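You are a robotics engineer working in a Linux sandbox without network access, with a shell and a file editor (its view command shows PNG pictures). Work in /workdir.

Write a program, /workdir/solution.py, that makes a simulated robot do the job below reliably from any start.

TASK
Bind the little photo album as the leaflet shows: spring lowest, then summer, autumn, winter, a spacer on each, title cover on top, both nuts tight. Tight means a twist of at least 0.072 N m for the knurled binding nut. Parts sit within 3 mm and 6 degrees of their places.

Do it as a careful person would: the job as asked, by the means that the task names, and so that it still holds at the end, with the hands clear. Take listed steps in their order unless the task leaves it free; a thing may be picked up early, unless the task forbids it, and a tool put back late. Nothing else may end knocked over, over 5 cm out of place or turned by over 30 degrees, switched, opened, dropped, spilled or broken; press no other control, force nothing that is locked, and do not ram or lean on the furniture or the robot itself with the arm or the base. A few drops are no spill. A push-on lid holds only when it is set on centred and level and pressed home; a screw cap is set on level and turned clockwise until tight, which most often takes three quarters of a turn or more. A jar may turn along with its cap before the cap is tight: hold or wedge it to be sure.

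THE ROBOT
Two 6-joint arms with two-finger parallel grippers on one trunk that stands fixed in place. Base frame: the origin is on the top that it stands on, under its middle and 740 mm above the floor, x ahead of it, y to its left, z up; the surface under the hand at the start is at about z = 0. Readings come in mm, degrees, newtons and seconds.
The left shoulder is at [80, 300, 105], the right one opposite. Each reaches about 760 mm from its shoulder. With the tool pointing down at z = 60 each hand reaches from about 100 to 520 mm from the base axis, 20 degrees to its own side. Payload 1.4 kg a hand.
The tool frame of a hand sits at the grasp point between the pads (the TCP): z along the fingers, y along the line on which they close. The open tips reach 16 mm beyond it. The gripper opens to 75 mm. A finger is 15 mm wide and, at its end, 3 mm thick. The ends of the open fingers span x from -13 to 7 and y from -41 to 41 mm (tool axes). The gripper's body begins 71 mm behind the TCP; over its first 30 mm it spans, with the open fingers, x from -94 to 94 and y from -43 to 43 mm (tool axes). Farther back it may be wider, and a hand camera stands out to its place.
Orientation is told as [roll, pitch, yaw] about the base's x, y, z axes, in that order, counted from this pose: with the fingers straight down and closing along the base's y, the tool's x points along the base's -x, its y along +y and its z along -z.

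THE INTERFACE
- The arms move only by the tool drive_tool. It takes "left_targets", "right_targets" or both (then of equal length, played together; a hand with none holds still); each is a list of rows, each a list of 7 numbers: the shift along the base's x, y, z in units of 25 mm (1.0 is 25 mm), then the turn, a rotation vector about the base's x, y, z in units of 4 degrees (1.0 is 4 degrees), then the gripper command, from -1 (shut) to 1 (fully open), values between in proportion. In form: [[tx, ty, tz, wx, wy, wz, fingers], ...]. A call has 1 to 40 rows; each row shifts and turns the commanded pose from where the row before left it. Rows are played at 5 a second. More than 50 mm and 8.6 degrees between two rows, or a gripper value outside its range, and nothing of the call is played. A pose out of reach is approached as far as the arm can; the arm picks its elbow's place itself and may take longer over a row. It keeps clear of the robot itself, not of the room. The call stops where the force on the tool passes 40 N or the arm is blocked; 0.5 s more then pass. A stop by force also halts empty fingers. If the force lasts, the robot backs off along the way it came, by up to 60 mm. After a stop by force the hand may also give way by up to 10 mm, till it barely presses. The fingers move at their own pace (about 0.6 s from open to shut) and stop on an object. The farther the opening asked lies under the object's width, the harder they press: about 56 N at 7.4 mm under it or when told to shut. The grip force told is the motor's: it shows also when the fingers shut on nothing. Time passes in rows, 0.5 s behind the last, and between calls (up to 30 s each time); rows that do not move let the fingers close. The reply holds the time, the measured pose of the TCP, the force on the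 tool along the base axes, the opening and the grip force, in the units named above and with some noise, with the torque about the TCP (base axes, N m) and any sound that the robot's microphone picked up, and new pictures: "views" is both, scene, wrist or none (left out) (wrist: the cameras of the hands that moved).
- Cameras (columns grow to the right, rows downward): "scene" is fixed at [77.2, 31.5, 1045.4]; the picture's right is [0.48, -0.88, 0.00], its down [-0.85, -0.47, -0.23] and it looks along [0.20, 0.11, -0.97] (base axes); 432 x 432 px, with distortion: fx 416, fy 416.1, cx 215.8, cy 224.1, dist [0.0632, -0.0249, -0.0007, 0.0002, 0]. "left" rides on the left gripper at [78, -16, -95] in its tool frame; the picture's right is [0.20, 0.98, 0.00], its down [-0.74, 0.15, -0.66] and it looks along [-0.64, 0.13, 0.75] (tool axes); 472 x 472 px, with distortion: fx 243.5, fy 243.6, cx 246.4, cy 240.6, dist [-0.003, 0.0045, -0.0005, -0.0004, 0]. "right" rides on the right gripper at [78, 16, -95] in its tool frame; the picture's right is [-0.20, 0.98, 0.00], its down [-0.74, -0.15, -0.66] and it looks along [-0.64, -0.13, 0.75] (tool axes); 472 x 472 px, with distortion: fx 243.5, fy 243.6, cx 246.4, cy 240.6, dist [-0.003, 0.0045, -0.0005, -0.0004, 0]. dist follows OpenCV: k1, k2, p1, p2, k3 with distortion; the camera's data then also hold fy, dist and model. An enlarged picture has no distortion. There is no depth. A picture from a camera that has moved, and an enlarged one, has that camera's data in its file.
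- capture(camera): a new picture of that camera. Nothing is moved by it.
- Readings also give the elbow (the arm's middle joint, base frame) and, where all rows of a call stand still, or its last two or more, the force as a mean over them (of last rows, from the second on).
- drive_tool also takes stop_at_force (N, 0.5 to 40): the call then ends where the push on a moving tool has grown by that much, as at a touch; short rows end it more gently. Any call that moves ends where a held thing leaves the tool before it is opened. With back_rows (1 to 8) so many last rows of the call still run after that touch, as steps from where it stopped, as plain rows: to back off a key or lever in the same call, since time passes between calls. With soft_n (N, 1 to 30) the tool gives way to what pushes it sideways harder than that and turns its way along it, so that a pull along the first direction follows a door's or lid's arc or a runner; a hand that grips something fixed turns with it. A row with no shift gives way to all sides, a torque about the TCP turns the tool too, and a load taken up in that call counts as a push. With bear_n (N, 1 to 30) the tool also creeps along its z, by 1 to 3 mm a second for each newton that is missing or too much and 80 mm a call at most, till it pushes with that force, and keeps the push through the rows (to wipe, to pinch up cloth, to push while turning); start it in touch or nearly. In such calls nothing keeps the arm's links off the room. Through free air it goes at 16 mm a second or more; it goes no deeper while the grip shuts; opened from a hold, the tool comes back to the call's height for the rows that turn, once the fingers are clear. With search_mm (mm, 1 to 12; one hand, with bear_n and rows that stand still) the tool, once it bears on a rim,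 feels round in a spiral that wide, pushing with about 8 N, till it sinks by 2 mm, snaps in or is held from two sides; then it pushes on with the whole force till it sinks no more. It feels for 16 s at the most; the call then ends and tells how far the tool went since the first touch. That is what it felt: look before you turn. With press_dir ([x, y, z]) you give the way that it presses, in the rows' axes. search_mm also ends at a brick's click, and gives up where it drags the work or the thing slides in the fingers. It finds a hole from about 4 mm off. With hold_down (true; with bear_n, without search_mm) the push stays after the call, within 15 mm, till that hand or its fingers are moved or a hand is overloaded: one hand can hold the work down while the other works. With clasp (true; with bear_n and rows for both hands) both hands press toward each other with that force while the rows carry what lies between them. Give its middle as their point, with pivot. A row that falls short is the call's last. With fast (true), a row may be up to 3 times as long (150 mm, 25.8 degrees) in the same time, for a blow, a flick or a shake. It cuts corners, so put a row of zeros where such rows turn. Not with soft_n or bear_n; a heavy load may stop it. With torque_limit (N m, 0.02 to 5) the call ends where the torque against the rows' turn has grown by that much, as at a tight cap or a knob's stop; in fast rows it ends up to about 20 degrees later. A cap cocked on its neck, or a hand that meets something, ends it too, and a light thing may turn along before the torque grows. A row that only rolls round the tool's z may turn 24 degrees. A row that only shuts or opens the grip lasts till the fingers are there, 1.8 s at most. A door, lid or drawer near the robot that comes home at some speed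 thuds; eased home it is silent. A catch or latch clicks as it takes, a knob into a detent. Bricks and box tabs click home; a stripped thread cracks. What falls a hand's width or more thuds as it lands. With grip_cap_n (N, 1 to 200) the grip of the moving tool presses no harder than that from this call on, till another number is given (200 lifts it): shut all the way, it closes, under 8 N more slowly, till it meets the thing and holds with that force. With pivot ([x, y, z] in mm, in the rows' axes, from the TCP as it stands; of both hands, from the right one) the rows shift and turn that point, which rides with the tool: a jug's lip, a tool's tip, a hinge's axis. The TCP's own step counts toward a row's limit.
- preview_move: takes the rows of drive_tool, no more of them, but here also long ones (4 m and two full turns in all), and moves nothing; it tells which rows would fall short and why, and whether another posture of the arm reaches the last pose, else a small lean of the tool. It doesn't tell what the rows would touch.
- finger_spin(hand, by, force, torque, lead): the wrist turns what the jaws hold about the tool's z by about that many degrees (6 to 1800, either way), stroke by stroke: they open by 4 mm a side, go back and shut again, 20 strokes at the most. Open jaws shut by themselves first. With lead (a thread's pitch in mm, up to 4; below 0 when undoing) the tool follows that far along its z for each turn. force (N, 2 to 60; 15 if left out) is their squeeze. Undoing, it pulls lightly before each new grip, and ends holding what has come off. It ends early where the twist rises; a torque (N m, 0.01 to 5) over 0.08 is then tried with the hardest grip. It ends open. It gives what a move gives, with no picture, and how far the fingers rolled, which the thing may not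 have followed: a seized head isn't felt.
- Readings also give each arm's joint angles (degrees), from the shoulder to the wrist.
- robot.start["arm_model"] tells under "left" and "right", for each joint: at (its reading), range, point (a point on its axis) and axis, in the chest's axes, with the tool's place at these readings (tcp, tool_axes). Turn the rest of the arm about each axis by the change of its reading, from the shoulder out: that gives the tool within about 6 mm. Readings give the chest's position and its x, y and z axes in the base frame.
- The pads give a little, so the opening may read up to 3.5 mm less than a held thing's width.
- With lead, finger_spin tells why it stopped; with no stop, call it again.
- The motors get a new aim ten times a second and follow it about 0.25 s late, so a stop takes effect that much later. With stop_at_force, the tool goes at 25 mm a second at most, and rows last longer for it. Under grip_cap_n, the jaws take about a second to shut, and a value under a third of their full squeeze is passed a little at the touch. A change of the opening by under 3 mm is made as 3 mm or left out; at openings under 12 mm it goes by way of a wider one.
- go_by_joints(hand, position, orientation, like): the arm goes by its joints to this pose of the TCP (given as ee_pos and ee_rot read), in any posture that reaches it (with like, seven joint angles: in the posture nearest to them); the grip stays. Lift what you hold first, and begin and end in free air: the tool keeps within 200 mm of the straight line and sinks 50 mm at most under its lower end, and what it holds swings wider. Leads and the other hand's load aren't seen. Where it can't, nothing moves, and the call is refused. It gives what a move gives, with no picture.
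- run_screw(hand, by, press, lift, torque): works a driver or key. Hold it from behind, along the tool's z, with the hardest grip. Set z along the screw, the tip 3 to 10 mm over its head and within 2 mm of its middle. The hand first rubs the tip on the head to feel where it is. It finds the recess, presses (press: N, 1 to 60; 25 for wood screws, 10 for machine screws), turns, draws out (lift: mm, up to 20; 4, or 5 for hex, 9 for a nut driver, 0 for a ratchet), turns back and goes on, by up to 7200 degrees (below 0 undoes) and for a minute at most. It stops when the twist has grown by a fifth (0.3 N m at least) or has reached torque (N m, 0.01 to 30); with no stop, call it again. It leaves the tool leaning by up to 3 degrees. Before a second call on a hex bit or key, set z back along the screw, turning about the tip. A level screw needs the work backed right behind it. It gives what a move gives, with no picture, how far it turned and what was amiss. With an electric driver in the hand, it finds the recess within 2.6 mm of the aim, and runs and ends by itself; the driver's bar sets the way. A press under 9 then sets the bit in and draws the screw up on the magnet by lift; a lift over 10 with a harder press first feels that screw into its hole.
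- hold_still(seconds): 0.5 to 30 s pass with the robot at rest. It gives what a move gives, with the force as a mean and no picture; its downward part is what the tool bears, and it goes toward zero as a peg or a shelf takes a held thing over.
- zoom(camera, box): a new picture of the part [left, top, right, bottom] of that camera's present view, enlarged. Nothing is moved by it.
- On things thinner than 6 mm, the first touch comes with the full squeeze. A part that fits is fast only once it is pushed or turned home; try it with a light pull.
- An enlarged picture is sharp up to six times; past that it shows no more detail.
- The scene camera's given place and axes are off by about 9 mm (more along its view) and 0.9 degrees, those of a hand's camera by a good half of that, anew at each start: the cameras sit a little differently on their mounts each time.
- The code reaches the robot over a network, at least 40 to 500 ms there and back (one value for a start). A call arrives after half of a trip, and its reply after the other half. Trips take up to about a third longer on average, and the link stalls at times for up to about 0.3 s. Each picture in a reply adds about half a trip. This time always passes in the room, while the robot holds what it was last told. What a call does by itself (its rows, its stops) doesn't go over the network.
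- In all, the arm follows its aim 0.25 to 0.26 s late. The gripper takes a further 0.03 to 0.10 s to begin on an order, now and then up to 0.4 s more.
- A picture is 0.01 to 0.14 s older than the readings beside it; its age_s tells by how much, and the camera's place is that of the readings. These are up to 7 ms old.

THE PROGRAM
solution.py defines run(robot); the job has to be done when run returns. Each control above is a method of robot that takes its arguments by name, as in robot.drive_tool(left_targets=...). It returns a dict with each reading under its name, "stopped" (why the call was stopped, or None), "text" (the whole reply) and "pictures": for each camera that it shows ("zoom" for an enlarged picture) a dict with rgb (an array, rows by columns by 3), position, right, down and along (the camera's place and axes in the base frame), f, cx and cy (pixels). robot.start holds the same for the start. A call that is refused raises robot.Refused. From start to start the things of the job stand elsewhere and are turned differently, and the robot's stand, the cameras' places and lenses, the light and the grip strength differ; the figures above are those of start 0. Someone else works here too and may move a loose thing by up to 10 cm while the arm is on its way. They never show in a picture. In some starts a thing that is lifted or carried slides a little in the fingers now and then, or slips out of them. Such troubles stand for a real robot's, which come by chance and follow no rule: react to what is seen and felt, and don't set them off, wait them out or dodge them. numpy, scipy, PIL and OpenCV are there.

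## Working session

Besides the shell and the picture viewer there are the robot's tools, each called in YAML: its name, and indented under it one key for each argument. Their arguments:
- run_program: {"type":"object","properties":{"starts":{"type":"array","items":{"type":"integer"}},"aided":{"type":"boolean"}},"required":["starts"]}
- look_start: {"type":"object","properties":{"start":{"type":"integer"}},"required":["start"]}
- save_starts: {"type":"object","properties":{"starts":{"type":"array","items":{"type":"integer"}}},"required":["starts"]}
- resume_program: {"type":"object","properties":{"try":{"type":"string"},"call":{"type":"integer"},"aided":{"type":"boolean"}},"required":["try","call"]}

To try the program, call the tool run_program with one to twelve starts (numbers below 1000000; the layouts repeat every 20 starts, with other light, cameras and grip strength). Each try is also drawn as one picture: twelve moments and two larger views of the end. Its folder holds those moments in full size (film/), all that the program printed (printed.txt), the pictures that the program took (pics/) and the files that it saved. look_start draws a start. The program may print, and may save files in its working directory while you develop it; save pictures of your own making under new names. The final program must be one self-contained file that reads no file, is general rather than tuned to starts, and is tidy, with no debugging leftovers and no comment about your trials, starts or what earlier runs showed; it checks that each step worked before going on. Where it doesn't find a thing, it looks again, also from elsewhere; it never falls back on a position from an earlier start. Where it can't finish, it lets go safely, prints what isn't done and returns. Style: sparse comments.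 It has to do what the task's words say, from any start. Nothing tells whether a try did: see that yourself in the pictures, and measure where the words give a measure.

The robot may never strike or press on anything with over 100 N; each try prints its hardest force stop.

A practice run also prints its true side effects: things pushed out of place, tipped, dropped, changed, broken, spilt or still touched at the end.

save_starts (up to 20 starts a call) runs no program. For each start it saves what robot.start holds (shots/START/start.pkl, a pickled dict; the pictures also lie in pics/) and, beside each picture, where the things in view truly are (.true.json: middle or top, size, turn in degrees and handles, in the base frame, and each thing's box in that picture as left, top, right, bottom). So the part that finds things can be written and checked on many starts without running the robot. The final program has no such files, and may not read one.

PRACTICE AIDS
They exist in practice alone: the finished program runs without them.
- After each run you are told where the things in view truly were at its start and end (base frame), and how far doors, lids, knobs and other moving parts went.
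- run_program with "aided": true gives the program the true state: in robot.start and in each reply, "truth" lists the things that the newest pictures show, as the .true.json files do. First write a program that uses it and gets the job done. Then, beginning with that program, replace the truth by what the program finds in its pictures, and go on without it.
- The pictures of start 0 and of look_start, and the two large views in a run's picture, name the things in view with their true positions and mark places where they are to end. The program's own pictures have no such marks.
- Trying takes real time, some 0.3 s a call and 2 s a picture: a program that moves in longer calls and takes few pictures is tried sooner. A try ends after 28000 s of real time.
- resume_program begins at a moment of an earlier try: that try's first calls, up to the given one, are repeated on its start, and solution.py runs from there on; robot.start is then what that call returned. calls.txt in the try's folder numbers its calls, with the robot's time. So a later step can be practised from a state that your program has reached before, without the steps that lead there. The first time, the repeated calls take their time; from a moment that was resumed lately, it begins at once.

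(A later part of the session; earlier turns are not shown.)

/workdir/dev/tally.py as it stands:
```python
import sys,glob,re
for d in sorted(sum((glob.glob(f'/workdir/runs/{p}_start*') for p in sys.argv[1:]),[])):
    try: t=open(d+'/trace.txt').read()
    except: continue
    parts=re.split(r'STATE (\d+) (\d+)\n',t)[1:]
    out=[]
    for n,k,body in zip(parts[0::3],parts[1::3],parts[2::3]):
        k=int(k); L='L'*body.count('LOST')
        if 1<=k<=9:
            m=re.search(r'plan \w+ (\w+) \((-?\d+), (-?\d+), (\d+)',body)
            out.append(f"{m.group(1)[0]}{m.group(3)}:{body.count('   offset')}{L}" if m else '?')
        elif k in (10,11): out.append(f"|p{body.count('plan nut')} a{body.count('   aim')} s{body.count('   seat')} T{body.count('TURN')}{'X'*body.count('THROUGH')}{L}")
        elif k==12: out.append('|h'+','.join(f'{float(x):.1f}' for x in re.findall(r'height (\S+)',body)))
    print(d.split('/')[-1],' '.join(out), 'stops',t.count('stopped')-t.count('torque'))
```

run_program:
  starts: [57,58,59,61,75,56,65,68,62,66,60,67]

```text
start 57: the program ran to its end; ended at 1397 s after 722 calls; force stops 0; side effects: none; picture: runs/040_start57/film.png
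truly, at the start (base frame, mm): green album page middle [342.0, -415.0, 20.0], turned -90.0 degrees; spacer strip middle [417.0, -83.0, 19.0], turned -90.0 degrees; yellow album page middle [433.0, 120.0, 20.0], turned -90.0 degrees; spacer strip middle [417.0, -141.0, 19.0], turned -90.0 degrees; orange album page middle [429.0, -415.0, 20.0], turned -90.0 degrees; spacer strip middle [417.0, -199.0, 19.0], turned -90.0 degrees; blue album page middle [346.0, 120.0, 20.0], turned -90.0 degrees; spacer strip middle [417.0, -257.0, 19.0], turned -90.0 degrees; title cover middle [259.0, 121.0, 19.0], turned -90.0 degrees; knurled binding nut middle [235.0, -454.0, 15.0], turned 95.0 degrees; knurled binding nut middle [283.0, -498.0, 15.0], turned 0.0 degrees; blue craft board middle [346.0, 120.0, 9.0], turned -90.0 degrees; blue craft board middle [342.0, -415.0, 9.0], turned -90.0 degrees; blue craft board middle [342.0, -170.0, 9.0], turned -90.0 degrees; back cover middle [302.0, -170.0, 26.0], turned -90.0 degrees; leaflet middle [604.0, -162.0, 133.0], turned -89.0 degrees
truly, at the end (base frame, mm): green album page middle [304.0, -168.0, 14.0], turned -89.0 degrees; spacer strip middle [303.0, -105.0, 25.0], turned -90.0 degrees; blue album page middle [303.0, -168.0, 29.0], turned -90.0 degrees; title cover middle [303.0, -168.0, 33.0], turned -89.0 degrees; knurled binding nut middle [284.0, -105.0, 41.0], turned -112.0 degrees; knurled binding nut middle [322.0, -105.0, 41.0], turned 139.0 degrees; blue craft board middle [346.0, 120.0, 9.0], turned -90.0 degrees; blue craft board middle [342.0, -415.0, 9.0], turned -90.0 degrees; back cover middle [302.0, -168.0, 26.0], turned -90.0 degrees; blue craft board middle [343.0, -169.0, 9.0], turned -90.0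 degrees
The album is bound and both nuts are tight.

start 58: the program ran to its end; ended at 1409 s after 780 calls; force stops 0; side effects: none; picture: runs/040_start58/film.png
truly, at the start (base frame, mm): green album page middle [332.0, -351.0, 20.0], turned -91.0 degrees; spacer strip middle [417.0, -12.0, 19.0], turned -90.0 degrees; yellow album page middle [428.0, 203.0, 20.0], turned -74.0 degrees; spacer strip middle [417.0, -70.0, 19.0], turned -90.0 degrees; orange album page middle [419.0, -352.0, 20.0], turned -91.0 degrees; spacer strip middle [417.0, -128.0, 19.0], turned -90.0 degrees; blue album page middle [345.0, 179.0, 20.0], turned -74.0 degrees; spacer strip middle [417.0, -186.0, 19.0], turned -90.0 degrees; title cover middle [261.0, 155.0, 19.0], turned -74.0 degrees; knurled binding nut middle [214.0, -293.0, 15.0], turned -175.0 degrees; knurled binding nut middle [235.0, -425.0, 15.0], turned -95.0 degrees; blue craft board middle [345.0, 179.0, 9.0], turned -74.0 degrees; blue craft board middle [332.0, -351.0, 9.0], turned -91.0 degrees; blue craft board middle [342.0, -99.0, 9.0], turned -90.0 degrees; back cover middle [302.0, -99.0, 26.0], turned -90.0 degrees; leaflet middle [607.0, -99.0, 133.0], turned -90.0 degrees
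truly, at the end (base frame, mm): green album page middle [303.0, -98.0, 14.0], turned -89.0 degrees; yellow album page middle [303.0, -98.0, 19.0], turned -90.0 degrees; spacer strip middle [303.0, -35.0, 20.0], turned -90.0 degrees; orange album page middle [302.0, -98.0, 24.0], turned -90.0 degrees; spacer strip middle [302.0, -35.0, 25.0], turned -90.0 degrees; blue album page middle [302.0, -98.0, 29.0], turned -90.0 degrees; spacer strip middle [302.0, -35.0, 30.0], turned -90.0 degrees; title cover middle [302.0, -98.0, 33.0], turned -90.0 degrees; knurled binding nut middle [284.0, -35.0, 41.0], turned -29.0 degrees; knurled binding nut middle [322.0, -35.0, 41.0], turned 89.0 degrees; blue craft board middle [332.0, -351.0, 9.0], turned -91.0 degrees; blue craft board middle [345.0, 179.0, 9.0], turned -74.0 degrees; back cover middle [303.0, -98.0, 26.0], turned -90.0 degrees
The album is bound and both nuts are tight.

start 59: the program ran to its end; ended at 1592 s after 777 calls; force stops 0; side effects: none; picture: runs/040_start59/film.png
truly, at the start (base frame, mm): green album page middle [337.0, -67.0, 20.0], turned -85.0 degrees; spacer strip middle [417.0, 271.0, 19.0], turned -90.0 degrees; yellow album page middle [446.0, 472.0, 20.0], turned -84.0 degrees; spacer strip middle [417.0, 213.0, 19.0], turned -90.0 degrees; orange album page middle [423.0, -60.0, 20.0], turned -85.0 degrees; spacer strip middle [417.0, 155.0, 19.0], turned -90.0 degrees; blue album page middle [359.0, 462.0, 20.0], turned -84.0 degrees; spacer strip middle [417.0, 97.0, 19.0], turned -90.0 degrees; title cover middle [273.0, 452.0, 19.0], turned -84.0 degrees; knurled binding nut middle [268.0, -149.0, 15.0], turned -90.0 degrees; knurled binding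 nut middle [211.0, 1.0, 15.0], turned -21.0 degrees; blue craft board middle [342.0, 184.0, 9.0], turned -90.0 degrees; back cover middle [302.0, 184.0, 26.0], turned -90.0 degrees; blue craft board middle [337.0, -67.0, 9.0], turned -85.0 degrees; blue craft board middle [359.0, 462.0, 9.0], turned -84.0 degrees; leaflet middle [607.0, 184.0, 133.0], turned -90.0 degrees
truly, at the end (base frame, mm): green album page middle [302.0, 184.0, 14.0], turned -90.0 degrees; yellow album page middle [302.0, 185.0, 19.0], turned -90.0 degrees; orange album page middle [302.0, 185.0, 24.0], turned -90.0 degrees; blue album page middle [302.0, 185.0, 29.0], turned -90.0 degrees; title cover middle [302.0, 185.0, 33.0], turned -90.0 degrees; knurled binding nut middle [283.0, 247.0, 41.0], turned 91.0 degrees; knurled binding nut middle [321.0, 248.0, 41.0], turned -176.0 degrees; blue craft board middle [337.0, -67.0, 9.0], turned -85.0 degrees; blue craft board middle [359.0, 462.0, 9.0], turned -84.0 degrees; back cover middle [302.0, 184.0, 26.0], turned -90.0 degrees; blue craft board middle [342.0, 184.0, 9.0], turned -90.0 degrees
The album is bound and both nuts are tight.

start 61: the program ran to its end; ended at 1396 s after 753 calls; force stops 0; side effects: none; picture: runs/040_start61/film.png
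truly, at the start (base frame, mm): green album page middle [349.0, -378.0, 20.0], turned -96.0 degrees; spacer strip middle [417.0, -12.0, 19.0], turned -90.0 degrees; yellow album page middle [450.0, 178.0, 20.0], turned -85.0 degrees; spacer strip middle [417.0, -70.0, 19.0], turned -90.0 degrees; orange album page middle [435.0, -387.0, 20.0], turned -96.0 degrees; spacer strip middle [417.0, -128.0, 19.0], turned -90.0 degrees; blue album page middle [363.0, 170.0, 20.0], turned -85.0 degrees; spacer strip middle [417.0, -186.0, 19.0], turned -90.0 degrees; title cover middle [277.0, 161.0, 19.0], turned -85.0 degrees; knurled binding nut middle [232.0, -435.0, 15.0], turned -84.0 degrees; blue craft board middle [349.0, -378.0, 9.0], turned -96.0 degrees; blue craft board middle [363.0, 170.0, 9.0], turned -85.0 degrees; blue craft board middle [342.0, -99.0, 9.0], turned -90.0 degrees; back cover middle [302.0, -99.0, 26.0], turned -90.0 degrees; leaflet middle [607.0, -99.0, 133.0], turned -90.0 degrees
truly, at the end (base frame, mm): green album page middle [303.0, -99.0, 14.0], turned -89.0 degrees; spacer strip middle [302.0, -36.0, 15.0], turned -89.0 degrees; yellow album page middle [301.0, -98.0, 19.0], turned -91.0 degrees; spacer strip middle [302.0, -35.0, 20.0], turned -91.0 degrees; orange album page middle [301.0, -99.0, 24.0], turned -91.0 degrees; spacer strip middle [302.0, -35.0, 25.0], turned -91.0 degrees; blue album page middle [301.0, -98.0, 29.0], turned -91.0 degrees; spacer strip middle [302.0, -35.0, 30.0], turned -91.0 degrees; title cover middle [302.0, -98.0, 33.0], turned -90.0 degrees; knurled binding nut middle [283.0, -36.0, 41.0], turned 74.0 degrees; knurled binding nut middle [321.0, -35.0, 41.0], turned 25.0 degrees; blue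 craft board middle [349.0, -378.0, 9.0], turned -96.0 degrees; blue craft board middle [363.0, 170.0, 9.0], turned -85.0 degrees
The album is bound and both nuts are tight.

start 75: the program ran to its end; ended at 1484 s after 755 calls; force stops 0; side effects: none; picture: runs/040_start75/film.png
truly, at the start (base frame, mm): green album page middle [306.0, -406.0, 20.0], turned -95.0 degrees; spacer strip middle [417.0, -83.0, 19.0], turned -90.0 degrees; yellow album page middle [403.0, 79.0, 20.0], turned -90.0 degrees; spacer strip middle [417.0, -141.0, 19.0], turned -90.0 degrees; orange album page middle [392.0, -413.0, 20.0], turned -95.0 degrees; spacer strip middle [417.0, -199.0, 19.0], turned -90.0 degrees; blue album page middle [316.0, 79.0, 20.0], turned -90.0 degrees; spacer strip middle [417.0, -257.0, 19.0], turned -90.0 degrees; title cover middle [229.0, 79.0, 19.0], turned -90.0 degrees; knurled binding nut middle [211.0, -347.0, 15.0], turned -116.0 degrees; knurled binding nut middle [258.0, -501.0, 6.0], turned -61.0 degrees; blue craft board middle [342.0, -170.0, 9.0], turned -90.0 degrees; blue craft board middle [306.0, -406.0, 9.0], turned -95.0 degrees; back cover middle [302.0, -170.0, 26.0], turned -90.0 degrees; blue craft board middle [316.0, 79.0, 9.0], turned -90.0 degrees; leaflet middle [607.0, -170.0, 133.0], turned -90.0 degrees
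truly, at the end (base frame, mm): green album page middle [303.0, -168.0, 14.0], turned -90.0 degrees; spacer strip middle [302.0, -105.0, 15.0], turned -90.0 degrees; yellow album page middle [303.0, -168.0, 19.0], turned -90.0 degrees; spacer strip middle [302.0, -105.0, 20.0], turned -90.0 degrees; orange album page middle [303.0, -168.0, 24.0], turned -90.0 degrees; spacer strip middle [302.0, -105.0, 25.0], turned -90.0 degrees; blue album page middle [302.0, -168.0, 29.0], turned -90.0 degrees; spacer strip middle [302.0, -105.0, 30.0], turned -90.0 degrees; title cover middle [302.0, -168.0, 33.0], turned -90.0 degrees; knurled binding nut middle [284.0, -105.0, 41.0], turned 45.0 degrees; knurled binding nut middle [322.0, -105.0, 41.0], turned 137.0 degrees; blue craft board middle [306.0, -406.0, 9.0], turned -95.0 degrees; blue craft board middle [316.0, 79.0, 9.0], turned -90.0 degrees; back cover middle [303.0, -168.0, 26.0], turned -90.0 degrees; blue craft board middle [343.0, -169.0, 9.0], turned -90.0 degrees
The album is bound and both nuts are tight.

start 56: the program ran to its end; ended at 1491 s after 769 calls; force stops 0; side effects: none; picture: runs/040_start56/film.png
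truly, at the start (base frame, mm): green album page middle [342.0, -415.0, 20.0], turned -90.0 degrees; spacer strip middle [417.0, -83.0, 19.0], turned -90.0 degrees; yellow album page middle [403.0, 99.0, 20.0], turned -97.0 degrees; spacer strip middle [417.0, -141.0, 19.0], turned -90.0 degrees; orange album page middle [429.0, -415.0, 20.0], turned -90.0 degrees; spacer strip middle [417.0, -199.0, 19.0], turned -90.0 degrees; blue album page middle [317.0, 109.0, 20.0], turned -97.0 degrees; spacer strip middle [417.0, -257.0, 19.0], turned -90.0 degrees; title cover middle [231.0, 119.0, 19.0], turned -97.0 degrees; knurled binding nut middle [282.0, -509.0, 6.0], turned 2.0 degrees; knurled binding nut middle [233.0, -385.0, 15.0], turned -165.0 degrees; blue craft board middle [317.0, 109.0, 9.0], turned -97.0 degrees; blue craft board middle [342.0, -415.0, 9.0], turned -90.0 degrees; blue craft board middle [342.0, -170.0, 9.0], turned -90.0 degrees; back cover middle [302.0, -170.0, 26.0], turned -90.0 degrees; leaflet middle [607.0, -170.0, 133.0], turned -90.0 degrees
truly, at the end (base frame, mm): green album page middle [302.0, -169.0, 14.0], turned -90.0 degrees; spacer strip middle [302.0, -106.0, 15.0], turned -90.0 degrees; yellow album page middle [302.0, -169.0, 19.0], turned -90.0 degrees; spacer strip middle [302.0, -107.0, 20.0], turned -90.0 degrees; orange album page middle [302.0, -169.0, 24.0], turned -89.0 degrees; spacer strip middle [302.0, -106.0, 25.0], turned -89.0 degrees; blue album page middle [302.0, -169.0, 29.0], turned -90.0 degrees; spacer strip middle [301.0, -106.0, 30.0], turned -89.0 degrees; title cover middle [301.0, -169.0, 33.0], turned -90.0 degrees; knurled binding nut middle [321.0, -106.0, 41.0], turned -34.0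 degrees; knurled binding nut middle [283.0, -106.0, 41.0], turned -27.0 degrees; blue craft board middle [342.0, -415.0, 9.0], turned -90.0 degrees; blue craft board middle [317.0, 109.0, 9.0], turned -97.0 degrees; back cover middle [302.0, -169.0, 26.0], turned -90.0 degrees; blue craft board middle [342.0, -169.0, 9.0], turned -90.0 degrees
The album is bound and both nuts are tight.

start 65: the program ran to its end; ended at 1847 s after 859 calls; force stops 0; side effects: none; picture: runs/040_start65/film.png
truly, at the start (base frame, mm): green album page middle [342.0, -344.0, 20.0], turned -90.0 degrees; spacer strip middle [417.0, -12.0, 19.0], turned -90.0 degrees; yellow album page middle [450.0, 185.0, 20.0], turned -93.0 degrees; spacer strip middle [417.0, -70.0, 19.0], turned -90.0 degrees; orange album page middle [429.0, -344.0, 20.0], turned -90.0 degrees; spacer strip middle [417.0, -128.0, 19.0], turned -90.0 degrees; blue album page middle [363.0, 190.0, 20.0], turned -93.0 degrees; spacer strip middle [417.0, -186.0, 19.0], turned -90.0 degrees; title cover middle [277.0, 195.0, 19.0], turned -93.0 degrees; knurled binding nut middle [209.0, -393.0, 6.0], turned 87.0 degrees; blue craft board middle [363.0, 190.0, 9.0], turned -93.0 degrees; blue craft board middle [342.0, -344.0, 9.0], turned -90.0 degrees; blue craft board middle [342.0, -99.0, 9.0], turned -90.0 degrees; back cover middle [302.0, -99.0, 26.0], turned -90.0 degrees; leaflet middle [607.0, -99.0, 133.0], turned -90.0 degrees
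truly, at the end (base frame, mm): green album page middle [303.0, -98.0, 14.0], turned -90.0 degrees; spacer strip middle [304.0, -35.0, 15.0], turned -90.0 degrees; yellow album page middle [303.0, -98.0, 19.0], turned -90.0 degrees; spacer strip middle [303.0, -35.0, 20.0], turned -90.0 degrees; orange album page middle [303.0, -98.0, 24.0], turned -90.0 degrees; spacer strip middle [303.0, -35.0, 25.0], turned -90.0 degrees; blue album page middle [303.0, -98.0, 29.0], turned -90.0 degrees; spacer strip middle [303.0, -35.0, 30.0], turned -91.0 degrees; title cover middle [303.0, -97.0, 33.0], turned -90.0 degrees; knurled binding nut middle [284.0, -35.0, 41.0], turned -80.0 degrees; knurled binding nut middle [322.0, -35.0, 41.0], turned -167.0 degrees; blue craft board middle [363.0, 190.0, 9.0], turned -93.0 degrees; blue craft board middle [342.0, -344.0, 9.0], turned -90.0 degrees; back cover middle [303.0, -98.0, 26.0], turned -90.0 degrees; blue craft board middle [343.0, -98.0, 9.0], turned -90.0 degrees
The album is bound and both nuts are tight.

start 68: the program ran to its end; ended at 1460 s after 750 calls; force stops 0; side effects: none; picture: runs/040_start68/film.png
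truly, at the start (base frame, mm): green album page middle [337.0, -60.0, 20.0], turned -91.0 degrees; spacer strip middle [417.0, 271.0, 19.0], turned -90.0 degrees; yellow album page middle [408.0, 463.0, 20.0], turned -90.0 degrees; spacer strip middle [417.0, 213.0, 19.0], turned -90.0 degrees; orange album page middle [424.0, -61.0, 20.0], turned -91.0 degrees; spacer strip middle [417.0, 155.0, 19.0], turned -90.0 degrees; blue album page middle [321.0, 464.0, 20.0], turned -90.0 degrees; spacer strip middle [417.0, 97.0, 19.0], turned -90.0 degrees; title cover middle [234.0, 464.0, 19.0], turned -90.0 degrees; knurled binding nut middle [277.0, -144.0, 15.0], turned -23.0 degrees; knurled binding nut middle [208.0, 12.0, 6.0], turned 87.0 degrees; blue craft board middle [337.0, -60.0, 9.0], turned -91.0 degrees; blue craft board middle [321.0, 464.0, 9.0], turned -90.0 degrees; blue craft board middle [342.0, 184.0, 9.0], turned -90.0 degrees; back cover middle [302.0, 184.0, 26.0], turned -90.0 degrees
truly, at the end (base frame, mm): yellow album page middle [303.0, 184.0, 19.0], turned -88.0 degrees; title cover middle [302.0, 184.0, 33.0], turned -89.0 degrees; knurled binding nut middle [283.0, 247.0, 41.0], turned 162.0 degrees; knurled binding nut middle [321.0, 247.0, 41.0], turned 50.0 degrees; blue craft board middle [321.0, 464.0, 9.0], turned -90.0 degrees; blue craft board middle [337.0, -60.0, 9.0], turned -91.0 degrees; back cover middle [302.0, 184.0, 26.0], turned -90.0 degrees; blue craft board middle [342.0, 184.0, 9.0], turned -90.0 degrees
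The album is bound and both nuts are tight.

start 62: the program ran to its end; ended at 2161 s after 1061 calls; force stops 0; side effects: none; picture: runs/040_start62/film.png
truly, at the start (base frame, mm): green album page middle [341.0, -417.0, 20.0], turned -92.0 degrees; spacer strip middle [417.0, -83.0, 19.0], turned -90.0 degrees; yellow album page middle [411.0, 123.0, 20.0], turned -86.0 degrees; spacer strip middle [417.0, -141.0, 19.0], turned -90.0 degrees; orange album page middle [428.0, -421.0, 20.0], turned -92.0 degrees; spacer strip middle [417.0, -199.0, 19.0], turned -90.0 degrees; blue album page middle [324.0, 117.0, 20.0], turned -86.0 degrees; spacer strip middle [417.0, -257.0, 19.0], turned -90.0 degrees; title cover middle [238.0, 111.0, 19.0], turned -86.0 degrees; knurled binding nut middle [288.0, -513.0, 6.0], turned -5.0 degrees; knurled binding nut middle [257.0, -469.0, 15.0], turned -58.0 degrees; blue craft board middle [324.0, 117.0, 9.0], turned -86.0 degrees; blue craft board middle [341.0, -417.0, 9.0], turned -92.0 degrees; blue craft board middle [342.0, -170.0, 9.0], turned -90.0 degrees; back cover middle [302.0, -170.0, 26.0], turned -90.0 degrees; leaflet middle [607.0, -170.0, 133.0], turned -90.0 degrees
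truly, at the end (base frame, mm): green album page middle [299.0, -171.0, 14.0], turned -90.0 degrees; spacer strip middle [300.0, -108.0, 15.0], turned -90.0 degrees; yellow album page middle [298.0, -171.0, 19.0], turned -91.0 degrees; spacer strip middle [300.0, -108.0, 20.0], turned -91.0 degrees; orange album page middle [299.0, -171.0, 24.0], turned -90.0 degrees; spacer strip middle [300.0, -108.0, 25.0], turned -90.0 degrees; blue album page middle [299.0, -170.0, 29.0], turned -90.0 degrees; spacer strip middle [299.0, -108.0, 30.0], turned -90.0 degrees; title cover middle [299.0, -170.0, 33.0], turned -90.0 degrees; knurled binding nut middle [245.0, -68.0, 15.0], turned -63.0 degrees; knurled binding nut middle [318.0, -108.0, 41.0], turned 96.0 degrees; blue craft board middle [324.0, 117.0, 9.0], turned -86.0 degrees; blue craft board middle [341.0, -417.0, 9.0], turned -92.0 degrees; back cover middle [300.0, -171.0, 26.0], turned -90.0 degrees; blue craft board middle [340.0, -170.0, 9.0], turned -90.0 degrees
Not done: nut 2, last check - a nut does not catch on its thread

start 66: the program ran to its end; ended at 1565 s after 748 calls; force stops 0; side effects: none; picture: runs/040_start66/film.png
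truly, at the start (base frame, mm): green album page middle [343.0, -64.0, 20.0], turned -90.0 degrees; spacer strip middle [417.0, 271.0, 19.0], turned -90.0 degrees; yellow album page middle [402.0, 444.0, 20.0], turned -89.0 degrees; spacer strip middle [417.0, 213.0, 19.0], turned -90.0 degrees; orange album page middle [430.0, -63.0, 20.0], turned -90.0 degrees; spacer strip middle [417.0, 155.0, 19.0], turned -90.0 degrees; blue album page middle [315.0, 443.0, 20.0], turned -89.0 degrees; spacer strip middle [417.0, 97.0, 19.0], turned -90.0 degrees; title cover middle [228.0, 442.0, 19.0], turned -89.0 degrees; knurled binding nut middle [248.0, -4.0, 15.0], turned -80.0 degrees; knurled binding nut middle [258.0, -99.0, 15.0], turned -90.0 degrees; blue craft board middle [342.0, 184.0, 9.0], turned -90.0 degrees; back cover middle [302.0, 184.0, 26.0], turned -90.0 degrees; blue craft board middle [315.0, 443.0, 9.0], turned -89.0 degrees; blue craft board middle [343.0, -64.0, 9.0], turned -90.0 degrees; leaflet middle [607.0, 184.0, 133.0], turned -90.0 degrees
truly, at the end (base frame, mm): green album page middle [302.0, 184.0, 14.0], turned -90.0 degrees; yellow album page middle [302.0, 184.0, 19.0], turned -90.0 degrees; orange album page middle [302.0, 185.0, 24.0], turned -90.0 degrees; blue album page middle [302.0, 184.0, 29.0], turned -90.0 degrees; title cover middle [302.0, 185.0, 33.0], turned -89.0 degrees; knurled binding nut middle [321.0, 247.0, 41.0], turned 45.0 degrees; knurled binding nut middle [283.0, 247.0, 41.0], turned -48.0 degrees; blue craft board middle [315.0, 443.0, 9.0], turned -89.0 degrees; blue craft board middle [343.0, -64.0, 9.0], turned -90.0 degrees; back cover middle [302.0, 184.0, 26.0], turned -90.0 degrees;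 blue craft board middle [342.0, 184.0, 9.0], turned -90.0 degrees
The album is bound and both nuts are tight.

start 60: the program ran to its end; ended at 1825 s after 907 calls; force stops 0; side effects: none; picture: runs/040_start60/film.png
truly, at the start (base frame, mm): green album page middle [319.0, -167.0, 20.0], turned -92.0 degrees; spacer strip middle [417.0, 200.0, 19.0], turned -90.0 degrees; yellow album page middle [459.0, 411.0, 20.0], turned -83.0 degrees; spacer strip middle [417.0, 142.0, 19.0], turned -90.0 degrees; orange album page middle [406.0, -171.0, 20.0], turned -92.0 degrees; spacer strip middle [417.0, 84.0, 19.0], turned -90.0 degrees; blue album page middle [373.0, 401.0, 20.0], turned -83.0 degrees; spacer strip middle [417.0, 26.0, 19.0], turned -90.0 degrees; title cover middle [287.0, 391.0, 19.0], turned -83.0 degrees; knurled binding nut middle [232.0, -114.0, 15.0], turned 55.0 degrees; knurled binding nut middle [218.0, -219.0, 15.0], turned 35.0 degrees; blue craft board middle [319.0, -167.0, 9.0], turned -92.0 degrees; blue craft board middle [373.0, 401.0, 9.0], turned -83.0 degrees; blue craft board middle [342.0, 113.0, 9.0], turned -90.0 degrees; back cover middle [302.0, 113.0, 26.0], turned -90.0 degrees; leaflet middle [606.0, 106.0, 133.0], turned -90.0 degrees
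truly, at the end (base frame, mm): yellow album page middle [302.0, 114.0, 19.0], turned -89.0 degrees; orange album page middle [302.0, 113.0, 24.0], turned -90.0 degrees; spacer strip middle [302.0, 177.0, 25.0], turned -90.0 degrees; spacer strip middle [302.0, 177.0, 30.0], turned -90.0 degrees; title cover middle [302.0, 114.0, 33.0], turned -90.0 degrees; knurled binding nut middle [283.0, 176.0, 41.0], turned 70.0 degrees; knurled binding nut middle [321.0, 177.0, 41.0], turned 179.0 degrees; blue craft board middle [319.0, -167.0, 9.0], turned -92.0 degrees; blue craft board middle [373.0, 401.0, 9.0], turned -83.0 degrees; back cover middle [303.0, 113.0, 26.0], turned -90.0 degrees; blue craft board middle [343.0, 113.0, 9.0], turned -90.0 degrees
The album is bound and both nuts are tight.

start 67: the program ran to its end; ended at 580 s after 324 calls; force stops 0; side effects: none; picture: runs/040_start67/film.png
truly, at the start (base frame, mm): green album page middle [323.0, -344.0, 20.0], turned -88.0 degrees; spacer strip middle [417.0, -12.0, 19.0], turned -90.0 degrees; yellow album page middle [430.0, 168.0, 20.0], turned -83.0 degrees; spacer strip middle [417.0, -70.0, 19.0], turned -90.0 degrees; orange album page middle [410.0, -341.0, 20.0], turned -88.0 degrees; spacer strip middle [417.0, -128.0, 19.0], turned -90.0 degrees; blue album page middle [344.0, 158.0, 20.0], turned -83.0 degrees; spacer strip middle [417.0, -186.0, 19.0], turned -90.0 degrees; title cover middle [258.0, 148.0, 19.0], turned -83.0 degrees; knurled binding nut middle [227.0, -302.0, 15.0], turned -54.0 degrees; knurled binding nut middle [234.0, -422.0, 15.0], turned -156.0 degrees; blue craft board middle [344.0, 158.0, 9.0], turned -83.0 degrees; blue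 craft board middle [323.0, -344.0, 9.0], turned -88.0 degrees; blue craft board middle [342.0, -99.0, 9.0], turned -90.0 degrees; back cover middle [302.0, -99.0, 26.0], turned -90.0 degrees; leaflet middle [607.0, -99.0, 133.0], turned -90.0 degrees
truly, at the end (base frame, mm): green album page middle [302.0, -99.0, 15.0], turned -90.0 degrees; spacer strip middle [302.0, -36.0, 15.0], turned -89.0 degrees; yellow album page middle [302.0, -99.0, 19.0], turned -90.0 degrees; spacer strip middle [302.0, -36.0, 20.0], turned -90.0 degrees; orange album page middle [302.0, -99.0, 24.0], turned -90.0 degrees; spacer strip middle [302.0, -36.0, 25.0], turned -90.0 degrees; blue album page middle [344.0, 158.0, 20.0], turned -83.0 degrees; spacer strip middle [417.0, -186.0, 19.0], turned -90.0 degrees; title cover middle [258.0, 148.0, 19.0], turned -83.0 degrees; knurled binding nut middle [227.0, -302.0, 15.0], turned -54.0 degrees; knurled binding nut middle [234.0, -422.0, 15.0], turned -156.0 degrees; blue craft board middle [323.0, -344.0, 9.0], turned -88.0 degrees; blue craft board middle [344.0, 158.0, 9.0], turned -83.0 degrees; back cover middle [302.0, -99.0, 26.0], turned -90.0 degrees; blue craft board middle [342.0, -99.0, 9.0], turned -90.0 degrees
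Not done: layer 7 (winter), layer 8 (spacer), layer 9 (title), nut 1, nut 2, last check - the winter is out of reach
```

```bash
cd /workdir; python3 dev/tally.py 040
```

```text
040_start56 r0:3 r8:3 l22:3 r0:3 r0:3 r0:9 l22:3 r0:3 l22:3 |p3 a4 s2 T12 |p1 a4 s2 T12 |h0.1 stops 4
040_start57 r0:3 r15:3 l15:3 r8:4 r0:3 r0:3 l15:3 r0:3 l15:4 |p1 a4 s2 T13 |p1 a4 s2 T13 |h0.2 stops 4
040_start58 r0:3 r15:3 l15:3 r8:3 r0:3 r8:3 l15:4 r0:3 l15:3 |p1 a5 s2 T12 |p1 a6 s2 T13 |h0.4 stops 4
040_start59 l8:3 l0:3 l-15:3 l0:4 l22:3 l0:3 l8:3 l15:6 l0:3 |p1 a7 s2 T13 |p2 a6 s2 T13 |h-0.0 stops 4
040_start60 l22:3 l-8:3 l-8:4 l-8:3 r30:3 l15:3 l0:3 l22:3 l0:3 |p2 a4 s2 T12 |p6 a7 s3 T13XL |h0.2 stops 6
040_start61 r0:3 r22:3 l15:3 r15:3 r0:3 r8:3 l15:3 r0:3 l15:3 |p1 a4 s2 T12 |p1 a9 s3 T12 |h0.3 stops 4
040_start62 r0:3 r8:3 l15:3 r8:4 r0:3 r0:3 l15:3 r0:3 l15:3 |p2 a4 s2 T13L |p14 a14 s4 T0XXXX stops 2
040_start65 r0:3 l15:3 l8:3 r15:3 r0:3 r8:3 l8:3 r8:3 l8:3 |p5 a6 s2 T12LL |p3 a5 s2 T13 |h0.1 stops 4
040_start66 l15:3 l0:3 l8:3 l0:3 l22:3 l0:3 l0:3 l15:3 l0:3 |p1 a4 s2 T13 |p2 a4 s2 T13 |h0.2 stops 4
040_start67 r0:3 r15:3 l8:4 r8:3 r0:3L r0:3 ? stops 2
040_start68 l8:3 l0:3 l8:4 l0:3 l22:3 l0:3 l0:3 l8:3 l0:3 |p2 a4 s2 T13 |p2 a4 s2 T13 |h0.6 stops 4
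040_start75 r0:3 r15:5 l22:3 r15:4 r0:3 r15:3 l22:3 r0:3 r15:3 |p1 a5 s2 T13 |p1 a5 s2 T13 |h0.3 stops 4
```

```bash
cd /workdir; sed -n '/STATE .* 5/,$p' runs/040_start67/trace.txt | grep -v "      step\|      settle" | cut -c1-170 | head -70
```

```text
STATE 212 5
plan autumn right (90, 0, 0, np.float64(13.912016651765384))
   refit 80 ([0.97, 0.96, 0.96], 0.09) [-1.47 -0.59  0.44 -1.16 -1.19  0.52]
   refit 81 ([1.0, 0.94, 0.97], 0.14) [-0.07  1.5  -0.11  1.17 -0.45 -0.04]
   grip error [-0.68 -1.91  9.29 -0.93  0.69  0.03]
   refit 82 ([0.99, 0.88, 0.98], 0.16) [-0.03 -0.91  0.11  0.02  0.19 -0.25]
   grip error [ 1.46  1.37  1.22  0.01 -0.33  0.22]
   refit 83 ([1.0, 0.94, 0.98], 0.13) [-0.08 -0.52 -0.23 -0.    0.16 -0.05]
   grip error [-0.27  0.55 -0.19 -0.01 -0.19  0.28]
   width 55.6 15.5
   in hand 84 ([0.96, 1.0, 0.87], 0.1) [ 1.32 -0.27  0.2  -0.01 -0.02 -0.58]
stopped stopped in row 5 (right hand): the held thing left the tool; the commanded pose is now the measured one 46.8
LOST autumn [ 396.43 -278.93   76.95]
   jig 85 ([204, 196], [73, 76], 0.99, 0.06) [-1.37 -0.96  1.2  -0.1   0.13  0.14]
   seated 86 None [0. 0. 0. 0. 0. 0.]
   seated 86 None [0. 0. 5. 0. 0. 0.]
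   seated 86 None [-0.  0. 10.  0.  0.  0.]
   seated 86 None [ 0.  0. 16.  0.  0.  0.]
   jig 87 ([263, 267], [85, 115], 0.98, 0.05) [-1.78 -0.58  0.5  -0.08  0.21 -0.15]
   seated 88 ([0.21, 0.81], 0.05) [-0.52  0.46 -3.11 -0.38  0.06  0.  ]
   seated 88 ([0.21, 0.81], 0.04) [-0.56  0.48 -3.04 -0.75  0.18 -0.06]
   seated 88 ([0.07, 0.73], 0.05) [ 0.02  0.92 16.23 -0.45 -0.19 -0.03]
   seated 88 ([0.07, 0.73], 0.05) [ 0.04  0.93 16.99 -0.14 -0.04 -0.06]
   found spacer 89 [ 115.89 -151.7    17.75   -0.11   -0.17   -0.16] 3.15 ([1.0, 1.0, 1.0], 0.08)
   found spacer 89 [115.99 -93.1   17.42  -1.14  -0.5   -0.35] 3.12 ([1.0, 1.0, 1.0], 0.11)
   found autumn 89 [ 107.14 -242.51   16.44   -0.36    0.77    1.51] 3.32 ([1.0, 1.0, 0.98], 0.11)
plan autumn right (90, 0, 0, np.float64(13.912016651765384))
   refit 90 ([1.0, 0.98, 0.94], 0.14) [-0.95  1.73  2.18  0.65 -0.92  0.18]
   refit 91 ([0.99, 0.99, 0.94], 0.15) [ 0.13  0.4  -0.28 -0.17 -0.11 -0.11]
   grip error [-0.15 -0.48 10.72 -0.24  0.12  0.41]
   refit 92 ([1.0, 0.99, 0.97], 0.14) [ 0.05 -0.21 -0.22 -0.44  0.16 -0.07]
   grip error [-0.48 -0.36  0.33  0.29 -0.04  0.17]
   width 55.6 14.7
   in hand 93 ([0.96, 1.0, 0.89], 0.16) [-1.3  -0.26  0.15 -0.    0.03  0.62]
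   in hand 94 ([0.99, 1.0, 0.92], 0.09) [ 0.   -0.18  0.18  0.01  0.08  0.04]
   jig 95 ([170, 147], [60, 9], 0.99, 0.05) [-0.58  0.13  0.29  0.04 -0.01  0.14]
   offset [ 0.65 -0.21 62.69 -0.06  0.05 -0.03] [0.3 0.5 0.4]
   in hand 96 ([0.97, 1.0, 0.91], 0.08) [ 0.01  0.02  0.01 -0.1   0.04 -0.01]
   jig 97 ([168, 150], [55, 26], 1.0, 0.06) [-0.04  0.12  0.2   0.01 -0.03 -0.02]
   offset [ 0.11 -0.43 47.81 -0.17  0.12 -0.02] [ 0.5  0.1 -0.6]
   in hand 98 ([0.98, 1.0], 0.08) [-0.    0.03 -0.04  0.04 -0.04  0.01]
   jig 99 ([173, 167], [52, 24], 1.0, 0.05) [-0.17  0.29 -0.04 -0.04  0.03 -0.03]
   offset [-0.24 -0.24 37.71 -0.08  0.04  0.01] [ 1.  -0.1  0.2]
   jig 100 ([207, 201], [64, 33], 0.98, 0.06) [-0.9  -0.06  0.65 -0.06 -0.    0.1 ]
   seated 101 ([1.0, 0.7], 0.14) [-0.24  1.    0.2   0.39 -0.01  0.16]
   height 0.2006996350607011
STATE 277 6
plan spacer right (90, 0, 0, np.float64(10.613230886892552))
   refit 102 ([1.0, 1.0, 0.93], 0.22) [-0.41 -0.65  2.89 -1.77 -0.31 -0.07]
   refit 103 ([1.0, 1.0, 0.99], 0.14) [-1.37  1.91 -0.34  2.71  0.45  0.42]
   grip error [ 2.15 -3.   11.46 -2.44 -0.3  -0.33]
   refit 104 ([1.0, 1.0, 1.0], 0.12) [ 1.01 -1.36  0.16  0.17  0.03 -0.22]
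   grip error [-1.26  1.69 -0.94 -0.53  0.23  0.23]
   refit 105 ([1.0, 1.0, 0.99], 0.13) [-0.02 -0.09  0.05  0.29 -0.06 -0.05]
   grip error [-0.32  0.21  0.16 -0.29 -0.06  0.15]
   width 55.6 16.3
   in hand 106 ([0.86, 0.99, 0.82], 0.2) [ 0.27 -0.04  0.2   0.05  0.18  0.37]
   in hand 107 ([0.94, 0.99, 0.88], 0.23) [ 0.04 -0.06  0.1   0.22  0.36  0.21]
   jig 108 ([203, 188], [70, 14], 0.99, 0.06) [-0.7   0.25  0.46  0.08  0.01  0.07]
   offset [ 1.15  0.12 64.91  0.36  0.14  0.08] [0.6 0.  0.4]
   in hand 109 ([0.94, 1.0, 0.84], 0.18) [-0.01  0.   -0.01 -0.21 -0.04 -0.07]
   jig 110 ([190, 178], [67, 30], 1.0, 0.06) [-0.36  0.35 -0.26  0.02  0.03  0.01]
   offset [ 0.08 -0.45 49.84  0.23  0.08  0.1 ] [-0.4 -0.5  0.5]
   in hand 111 ([0.94, 1.0], 0.15) [-0.1  -0.02  0.03 -0.34 -0.47 -0.27]
   jig 112 ([190, 176], [62, 29], 1.0, 0.06) [-0.07  0.1   0.2   0.04 -0.02 -0.01]
   offset [-0.72 -0.3  39.28 -0.15 -0.37 -0.07] [ 0.9 -0.1  1.3]
   jig 113 ([211, 202], [66, 33], 0.97, 0.06) [-1.1  -0.03  0.78  0.02 -0.01  0.06]
   seated 114 ([1.0, 1.0], 0.06) [-0.48  0.11  0.13 -0.48  0.04  0.04]
   height 0.12921275624492523
STATE 316 7
```

```bash
cd /workdir; sed -n '/STATE .* 10/,$p' runs/040_start62/trace.txt | grep "STATE\|inspect\|top \|plan nut\|THROUGH\|LOST\|seat\|aim\|in hand" | awk '/STATE .* 11/{f=1} f' | cut -c1-170 | head -130
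```

```text
STATE 565 11
inspect 186 [(44, 52), (0, 0), (13, 18)] [ -58.49 -474.76    7.85] 0.82 [np.float64(0.0), (0.89, 83), (0.83, 83), (0.83, 83)]
   top 0.01 0.0 0.0 [ 0.12  0.99 -0.01]
plan nut right 38 38 -97 30 [ 0.87  0.   -0.49  0.   -0.   -2.5 ] False 0
   in hand 190 [(17, 16), (20, 18), (7, 7)] [ 0.88 -0.   -0.48 -0.94 -0.46 -3.47] 1.08
   in hand 191 [(16, 16), (20, 18), (7, 6)] [ 0.88 -0.01 -0.48 -0.84 -0.38 -3.6 ] 1.08
inspect 192 [(34, 52), (20, 20), (16, 16)] [  70.57 -163.88   13.94] 0.8 [np.float64(1.0), (0.81, 'S'), (0.81, 'S'), (0.39, 75)]
   top 3.68 0.6666666666666666 0.6666666666666666 [-0.  0.  1.]
plan nut right 0 0 6 0 [ 0.   0.  -1.   0.   0.  -2.5] True 0
   in hand 196 [(17, 16), (20, 17), (8, 7)] [-0.    0.01 -1.   -1.48 -0.39 -4.57] 1.1
   in hand 197 [(16, 16), (20, 17), (8, 8)] [-0.    0.01 -1.   -2.11 -0.54 -3.68] 1.07
   aim [-0.71 -1.61 60.19] [ 0.  -0.9  0.1] 0.3
   in hand 199 [(17, 16), (19, 17), (8, 7)] [-0.    0.   -1.   -1.94 -0.45 -3.92] 1.09
   aim [-0.4   0.78 51.54] [ 0.2 -1.1  0.1] 0.4
   in hand 201 [(17, 15), (20, 17), (8, 7)] [ 0.    0.   -1.   -1.89 -0.44 -4.  ] 1.1
   aim [ 0.83 -0.17 52.39] [0.2 0.7 0.1] 0.4
   in hand 203 [(17, 15), (20, 17), (8, 7)] [-0.   -0.01 -1.   -1.77 -0.36 -4.12] 1.09
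   aim [ 0.53 -0.64 52.48] [0.3 0.2 0.6] 0.4
   in hand 205 [(17, 15), (17, 17), (8, 7)] [-0.01 -0.   -1.   -1.98 -0.48 -3.87] 1.01
   aim [-0.58  0.38 40.  ] [0.1 0.2 4.9] 0.4
   seat [-0.24 -0.15 40.85] 6.924060822127558
THROUGH
   in hand 207 [(17, 15), (20, 17), (8, 7)] [ 0.    0.01  1.   -1.96 -0.45 -3.93] 1.1
inspect 208 [(31, 52), (20, 20), (13, 16)] [-55.8   41.15  14.85] 0.75 [np.float64(1.0), (0.75, 'S'), (0.75, 'S'), (0.52, 60)]
   top -2.0 0.3333333333333333 0.3333333333333333 [-0.    0.02 -1.  ]
plan nut right 66 66 51 30 [ 0.49  0.01  0.87 -0.    0.   -2.5 ] False 1
   in hand 212 [(18, 17), (20, 19), (7, 7)] [ 0.5   0.    0.86 -0.26 -0.35 -3.68] 1.05
   in hand 213 [(17, 17), (16, 18), (7, 7)] [ 0.5  -0.    0.87 -0.36 -0.46 -3.56] 0.93
inspect 214 [(47, 52), (0, 0), (0, 0)] [ 73.03 -66.37  16.17] 0.9 [np.float64(1.0), (0.91, 112), (0.9, 112), (0.9, 112)]
   top 2.72 1.0 1.0 [-0.38  0.93  0.  ]
plan nut right 40 41 -68 30 [ 0.87  0.   -0.5   0.    0.   -2.5 ] False 0
   in hand 218 [(17, 16), (18, 16), (7, 6)] [ 0.87 -0.01 -0.5   0.72 -0.42 -3.77] 1.04
   in hand 219 [(17, 16), (20, 16), (7, 7)] [ 0.87 -0.01 -0.49  0.52 -0.45 -3.51] 1.11
inspect 220 [(49, 52), (0, 0), (0, 0)] [ 67.38 -50.33  16.92] 0.94 [np.float64(0.89), (0.94, 113), (0.93, 113), (0.93, 113)]
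   top -1.3 1.0 1.0 [ 0.39 -0.92  0.  ]
plan nut right 40 41 113 30 [ 0.86 -0.   -0.5  -0.    0.   -2.5 ] False 0
   in hand 224 [(16, 15), (18, 16), (7, 6)] [ 0.87 -0.02 -0.5  -0.21 -0.27 -3.86] 1.04
   in hand 225 [(17, 16), (20, 16), (7, 6)] [ 0.87 -0.   -0.49 -0.35 -0.42 -3.79] 1.11
inspect 226 [(37, 52), (20, 20), (16, 16)] [ 71.9  -65.69  13.8 ] 0.84 [np.float64(1.0), (0.84, 'S'), (0.84, 'S'), (0.38, 119)]
   top 3.7 0.6666666666666666 0.6666666666666666 [-0.   -0.01  1.  ]
plan nut right 0 0 22 0 [ 0.01 -0.   -1.    0.    0.   -2.5 ] True 0
   in hand 230 [(16, 16), (17, 15), (7, 7)] [-0.   -0.   -1.    0.61 -0.41 -4.84] 0.99
   in hand 231 [(16, 16), (17, 15), (8, 7)] [-0.01  0.01 -1.    0.33 -0.57 -4.37] 1.0
   aim [ 0.54 -0.39 59.26] [-0.7  0.2  1. ] 0.1
   in hand 233 [(16, 16), (17, 15), (8, 7)] [-0.01 -0.   -1.    0.36 -0.51 -4.42] 1.0
   aim [ 0.13  0.34 51.98] [-0.4 -0.7 -0.1] 0.3
   in hand 235 [(17, 16), (16, 15), (6, 7)] [ 0.    0.01 -1.    0.38 -0.51 -4.5 ] 0.96
   aim [-0.3   0.07 40.14] [0.  1.6 5.3] 0.2
   seat [-0.19 -0.12 40.44] 7.580263075070633
THROUGH
   in hand 237 [(17, 16), (19, 17), (8, 8)] [ 0.01 -0.01  1.    0.63 -0.49 -2.36] 1.09
inspect 238 [(32, 52), (20, 20), (15, 16)] [-56.05  40.14  14.69] 0.77 [np.float64(1.0), (0.77, 'S'), (0.77, 'S'), (0.43, 36)]
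   top -2.0 0.3333333333333333 0.3333333333333333 [-0.01  0.02 -1.  ]
plan nut right 66 66 51 30 [ 0.49  0.02  0.87 -0.    0.   -2.5 ] False 1
   in hand 242 [(17, 15), (20, 18), (7, 7)] [ 0.51  0.01  0.86  0.61 -0.35 -3.61] 1.1
   in hand 243 [(17, 16), (19, 18), (7, 7)] [ 0.5   0.    0.87  0.65 -0.39 -3.71] 1.04
inspect 244 [(49, 52), (0, 0), (0, 0)] [ 71.54 -67.19  16.63] 0.94 [np.float64(1.0), (0.95, 112), (0.92, 112), (0.92, 112)]
   top 2.72 1.0 1.0 [-0.38  0.93  0.  ]
plan nut right 40 41 -68 30 [ 0.86  0.   -0.5   0.    0.   -2.5 ] False 0
   in hand 248 [(17, 15), (14, 16), (7, 6)] [ 0.86 -0.01 -0.51  0.49 -0.37 -3.85] 0.92
   in hand 249 [(17, 15), (20, 17), (7, 6)] [ 0.87 -0.   -0.5  -0.36 -0.46 -2.84] 1.11
inspect 250 [(49, 52), (0, 0), (0, 0)] [ 68.33 -49.45  16.6 ] 0.94 [np.float64(0.86), (0.94, 113), (0.94, 113), (0.94, 113)]
   top -1.27 1.0 1.0 [ 0.39 -0.92  0.  ]
plan nut right 40 41 113 30 [ 0.86  0.   -0.5  -0.    0.   -2.5 ] False 0
   in hand 254 [(17, 15), (18, 16), (7, 6)] [ 0.86 -0.   -0.5   0.42 -0.37 -3.85] 1.04
   in hand 255 [(17, 15), (20, 16), (7, 7)] [ 0.87  0.01 -0.49  0.47 -0.48 -4.08] 1.11
inspect 256 [(35, 52), (20, 20), (16, 16)] [ 73.63 -66.59  14.25] 0.82 [np.float64(1.0), (0.82, 'S'), (0.82, 'S'), (0.39, 17)]
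   top 3.7 0.6666666666666666 0.6666666666666666 [ 0. -0.  1.]
plan nut right 0 0 22 0 [ 0.  -0.  -1.   0.   0.  -2.5] True 0
   in hand 260 [(17, 16), (20, 17), (7, 8)] [-0.01  0.   -1.    0.41 -0.46 -3.14] 1.09
   in hand 261 [(18, 16), (19, 17), (8, 8)] [-0.01 -0.   -1.    0.39 -0.5  -3.02] 1.09
   aim [ 1.17  0.27 62.07] [0.1 0.6 0.4] 0.1
   in hand 263 [(18, 16), (18, 17), (8, 8)] [-0.01  0.   -1.    0.4  -0.48 -3.05] 1.05
   aim [ 0.14  0.21 51.57] [ 0.4  0.5 -1. ] 0.3
   in hand 265 [(18, 16), (16, 17), (7, 8)] [-0.01 -0.01 -1.    0.44 -0.45 -3.14] 0.97
   aim [-0.24  0.12 40.24] [-1.2  1.2  3.5] 0.3
   seat [-0.11 -0.07 40.56] 4.66331167569615
THROUGH
   in hand 267 [(16, 16), (20, 17), (8, 8)] [ 0.01  0.01  1.    0.39 -0.44 -3.1 ] 1.07
inspect 268 [(35, 52), (20, 20), (16, 16)] [-56.65  39.82  14.83] 0.82 [np.float64(1.0), (0.8, 'S'), (0.79, 'S'), (0.42, 161)]
   top -2.0 0.3333333333333333 0.3333333333333333 [-0.01  0.01 -1.  ]
plan nut right 66 66 51 30 [ 0.5   0.02  0.87  0.    0.   -2.5 ] False 1
   in hand 272 [(18, 18), (20, 18), (7, 7)] [ 0.51  0.01  0.86  1.4  -0.35 -2.61] 1.06
   in hand 273 [(18, 17), (16, 18), (7, 7)] [ 0.5   0.    0.86  1.38 -0.44 -2.6 ] 0.95
inspect 274 [(49, 52), (0, 0), (0, 0)] [ 71.72 -66.84  16.66] 0.94 [np.float64(1.0), (0.94, 112), (0.93, 112), (0.89, 112)]
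   top 2.72 1.0 1.0 [-0.38  0.93  0.  ]
plan nut right 40 41 -68 30 [ 0.86 -0.   -0.5   0.    0.   -2.5 ] False 0
   in hand 278 [(17, 16), (17, 18), (7, 6)] [ 0.87 -0.01 -0.5   0.24 -0.37 -3.3 ] 1.0
   in hand 279 [(17, 16), (20, 18), (7, 7)] [ 0.87 -0.   -0.49 -0.1  -0.46 -2.88] 1.09
inspect 280 [(49, 52), (0, 0), (0, 0)] [ 63.66 -50.77  16.11] 0.95 [np.float64(1.0), (0.96, 114), (0.95, 114), (0.95, 114)]
   top -1.31 1.0 1.0 [ 0.41 -0.91  0.  ]
plan nut right 40 41 114 30 [ 0.87 -0.   -0.5  -0.   -0.   -2.5 ] False 0
   in hand 284 [(17, 15), (19, 18), (7, 6)] [ 0.86 -0.01 -0.5  -0.55 -0.3  -2.81] 1.09
   in hand 285 [(18, 15), (20, 19), (7, 6)] [ 0.85  0.   -0.53  0.07 -0.37 -1.38] 1.1
inspect 286 [(36, 52), (20, 20), (16, 16)] [ 72.12 -64.35  14.31] 0.83 [np.float64(1.0), (0.84, 'S'), (0.83, 'S'), (0.39, 119)]
   top 3.75 0.6666666666666666 0.6666666666666666 [ 0.   -0.01  1.  ]
plan nut right 0 0 23 0 [ 0.   -0.01 -1.    0.    0.   -2.5 ] True 0
   in hand 290 [(18, 15), (20, 17), (7, 8)] [-0.01 -0.01 -1.   -0.35 -0.42 -3.46] 1.1
   in hand 291 [(18, 16), (20, 17), (8, 8)] [-0.01 -0.   -1.   -0.51 -0.51 -3.08] 1.11
   aim [ 2.68  0.43 62.82] [-0.4  0.   0.3] 0.3
   in hand 293 [(18, 16), (18, 17), (8, 8)] [-0.01 -0.01 -1.   -0.56 -0.45 -3.04] 1.07
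   aim [-0.46  0.39 50.23] [-0.8  0.1 -0.4] 0.5
   in hand 295 [(18, 16), (15, 17), (8, 8)] [-0.01 -0.   -1.   -0.56 -0.48 -3.07] 0.96
   aim [-0.56 -0.29 39.98] [-0.1  0.4  4.2] 0.2
   seat [-0.53 -0.33 40.04] 5.720102960043292
THROUGH
   in hand 297 [(17, 16), (20, 17), (8, 8)] [ 0.01  0.01  1.   -0.4  -0.45 -3.29] 1.12
```

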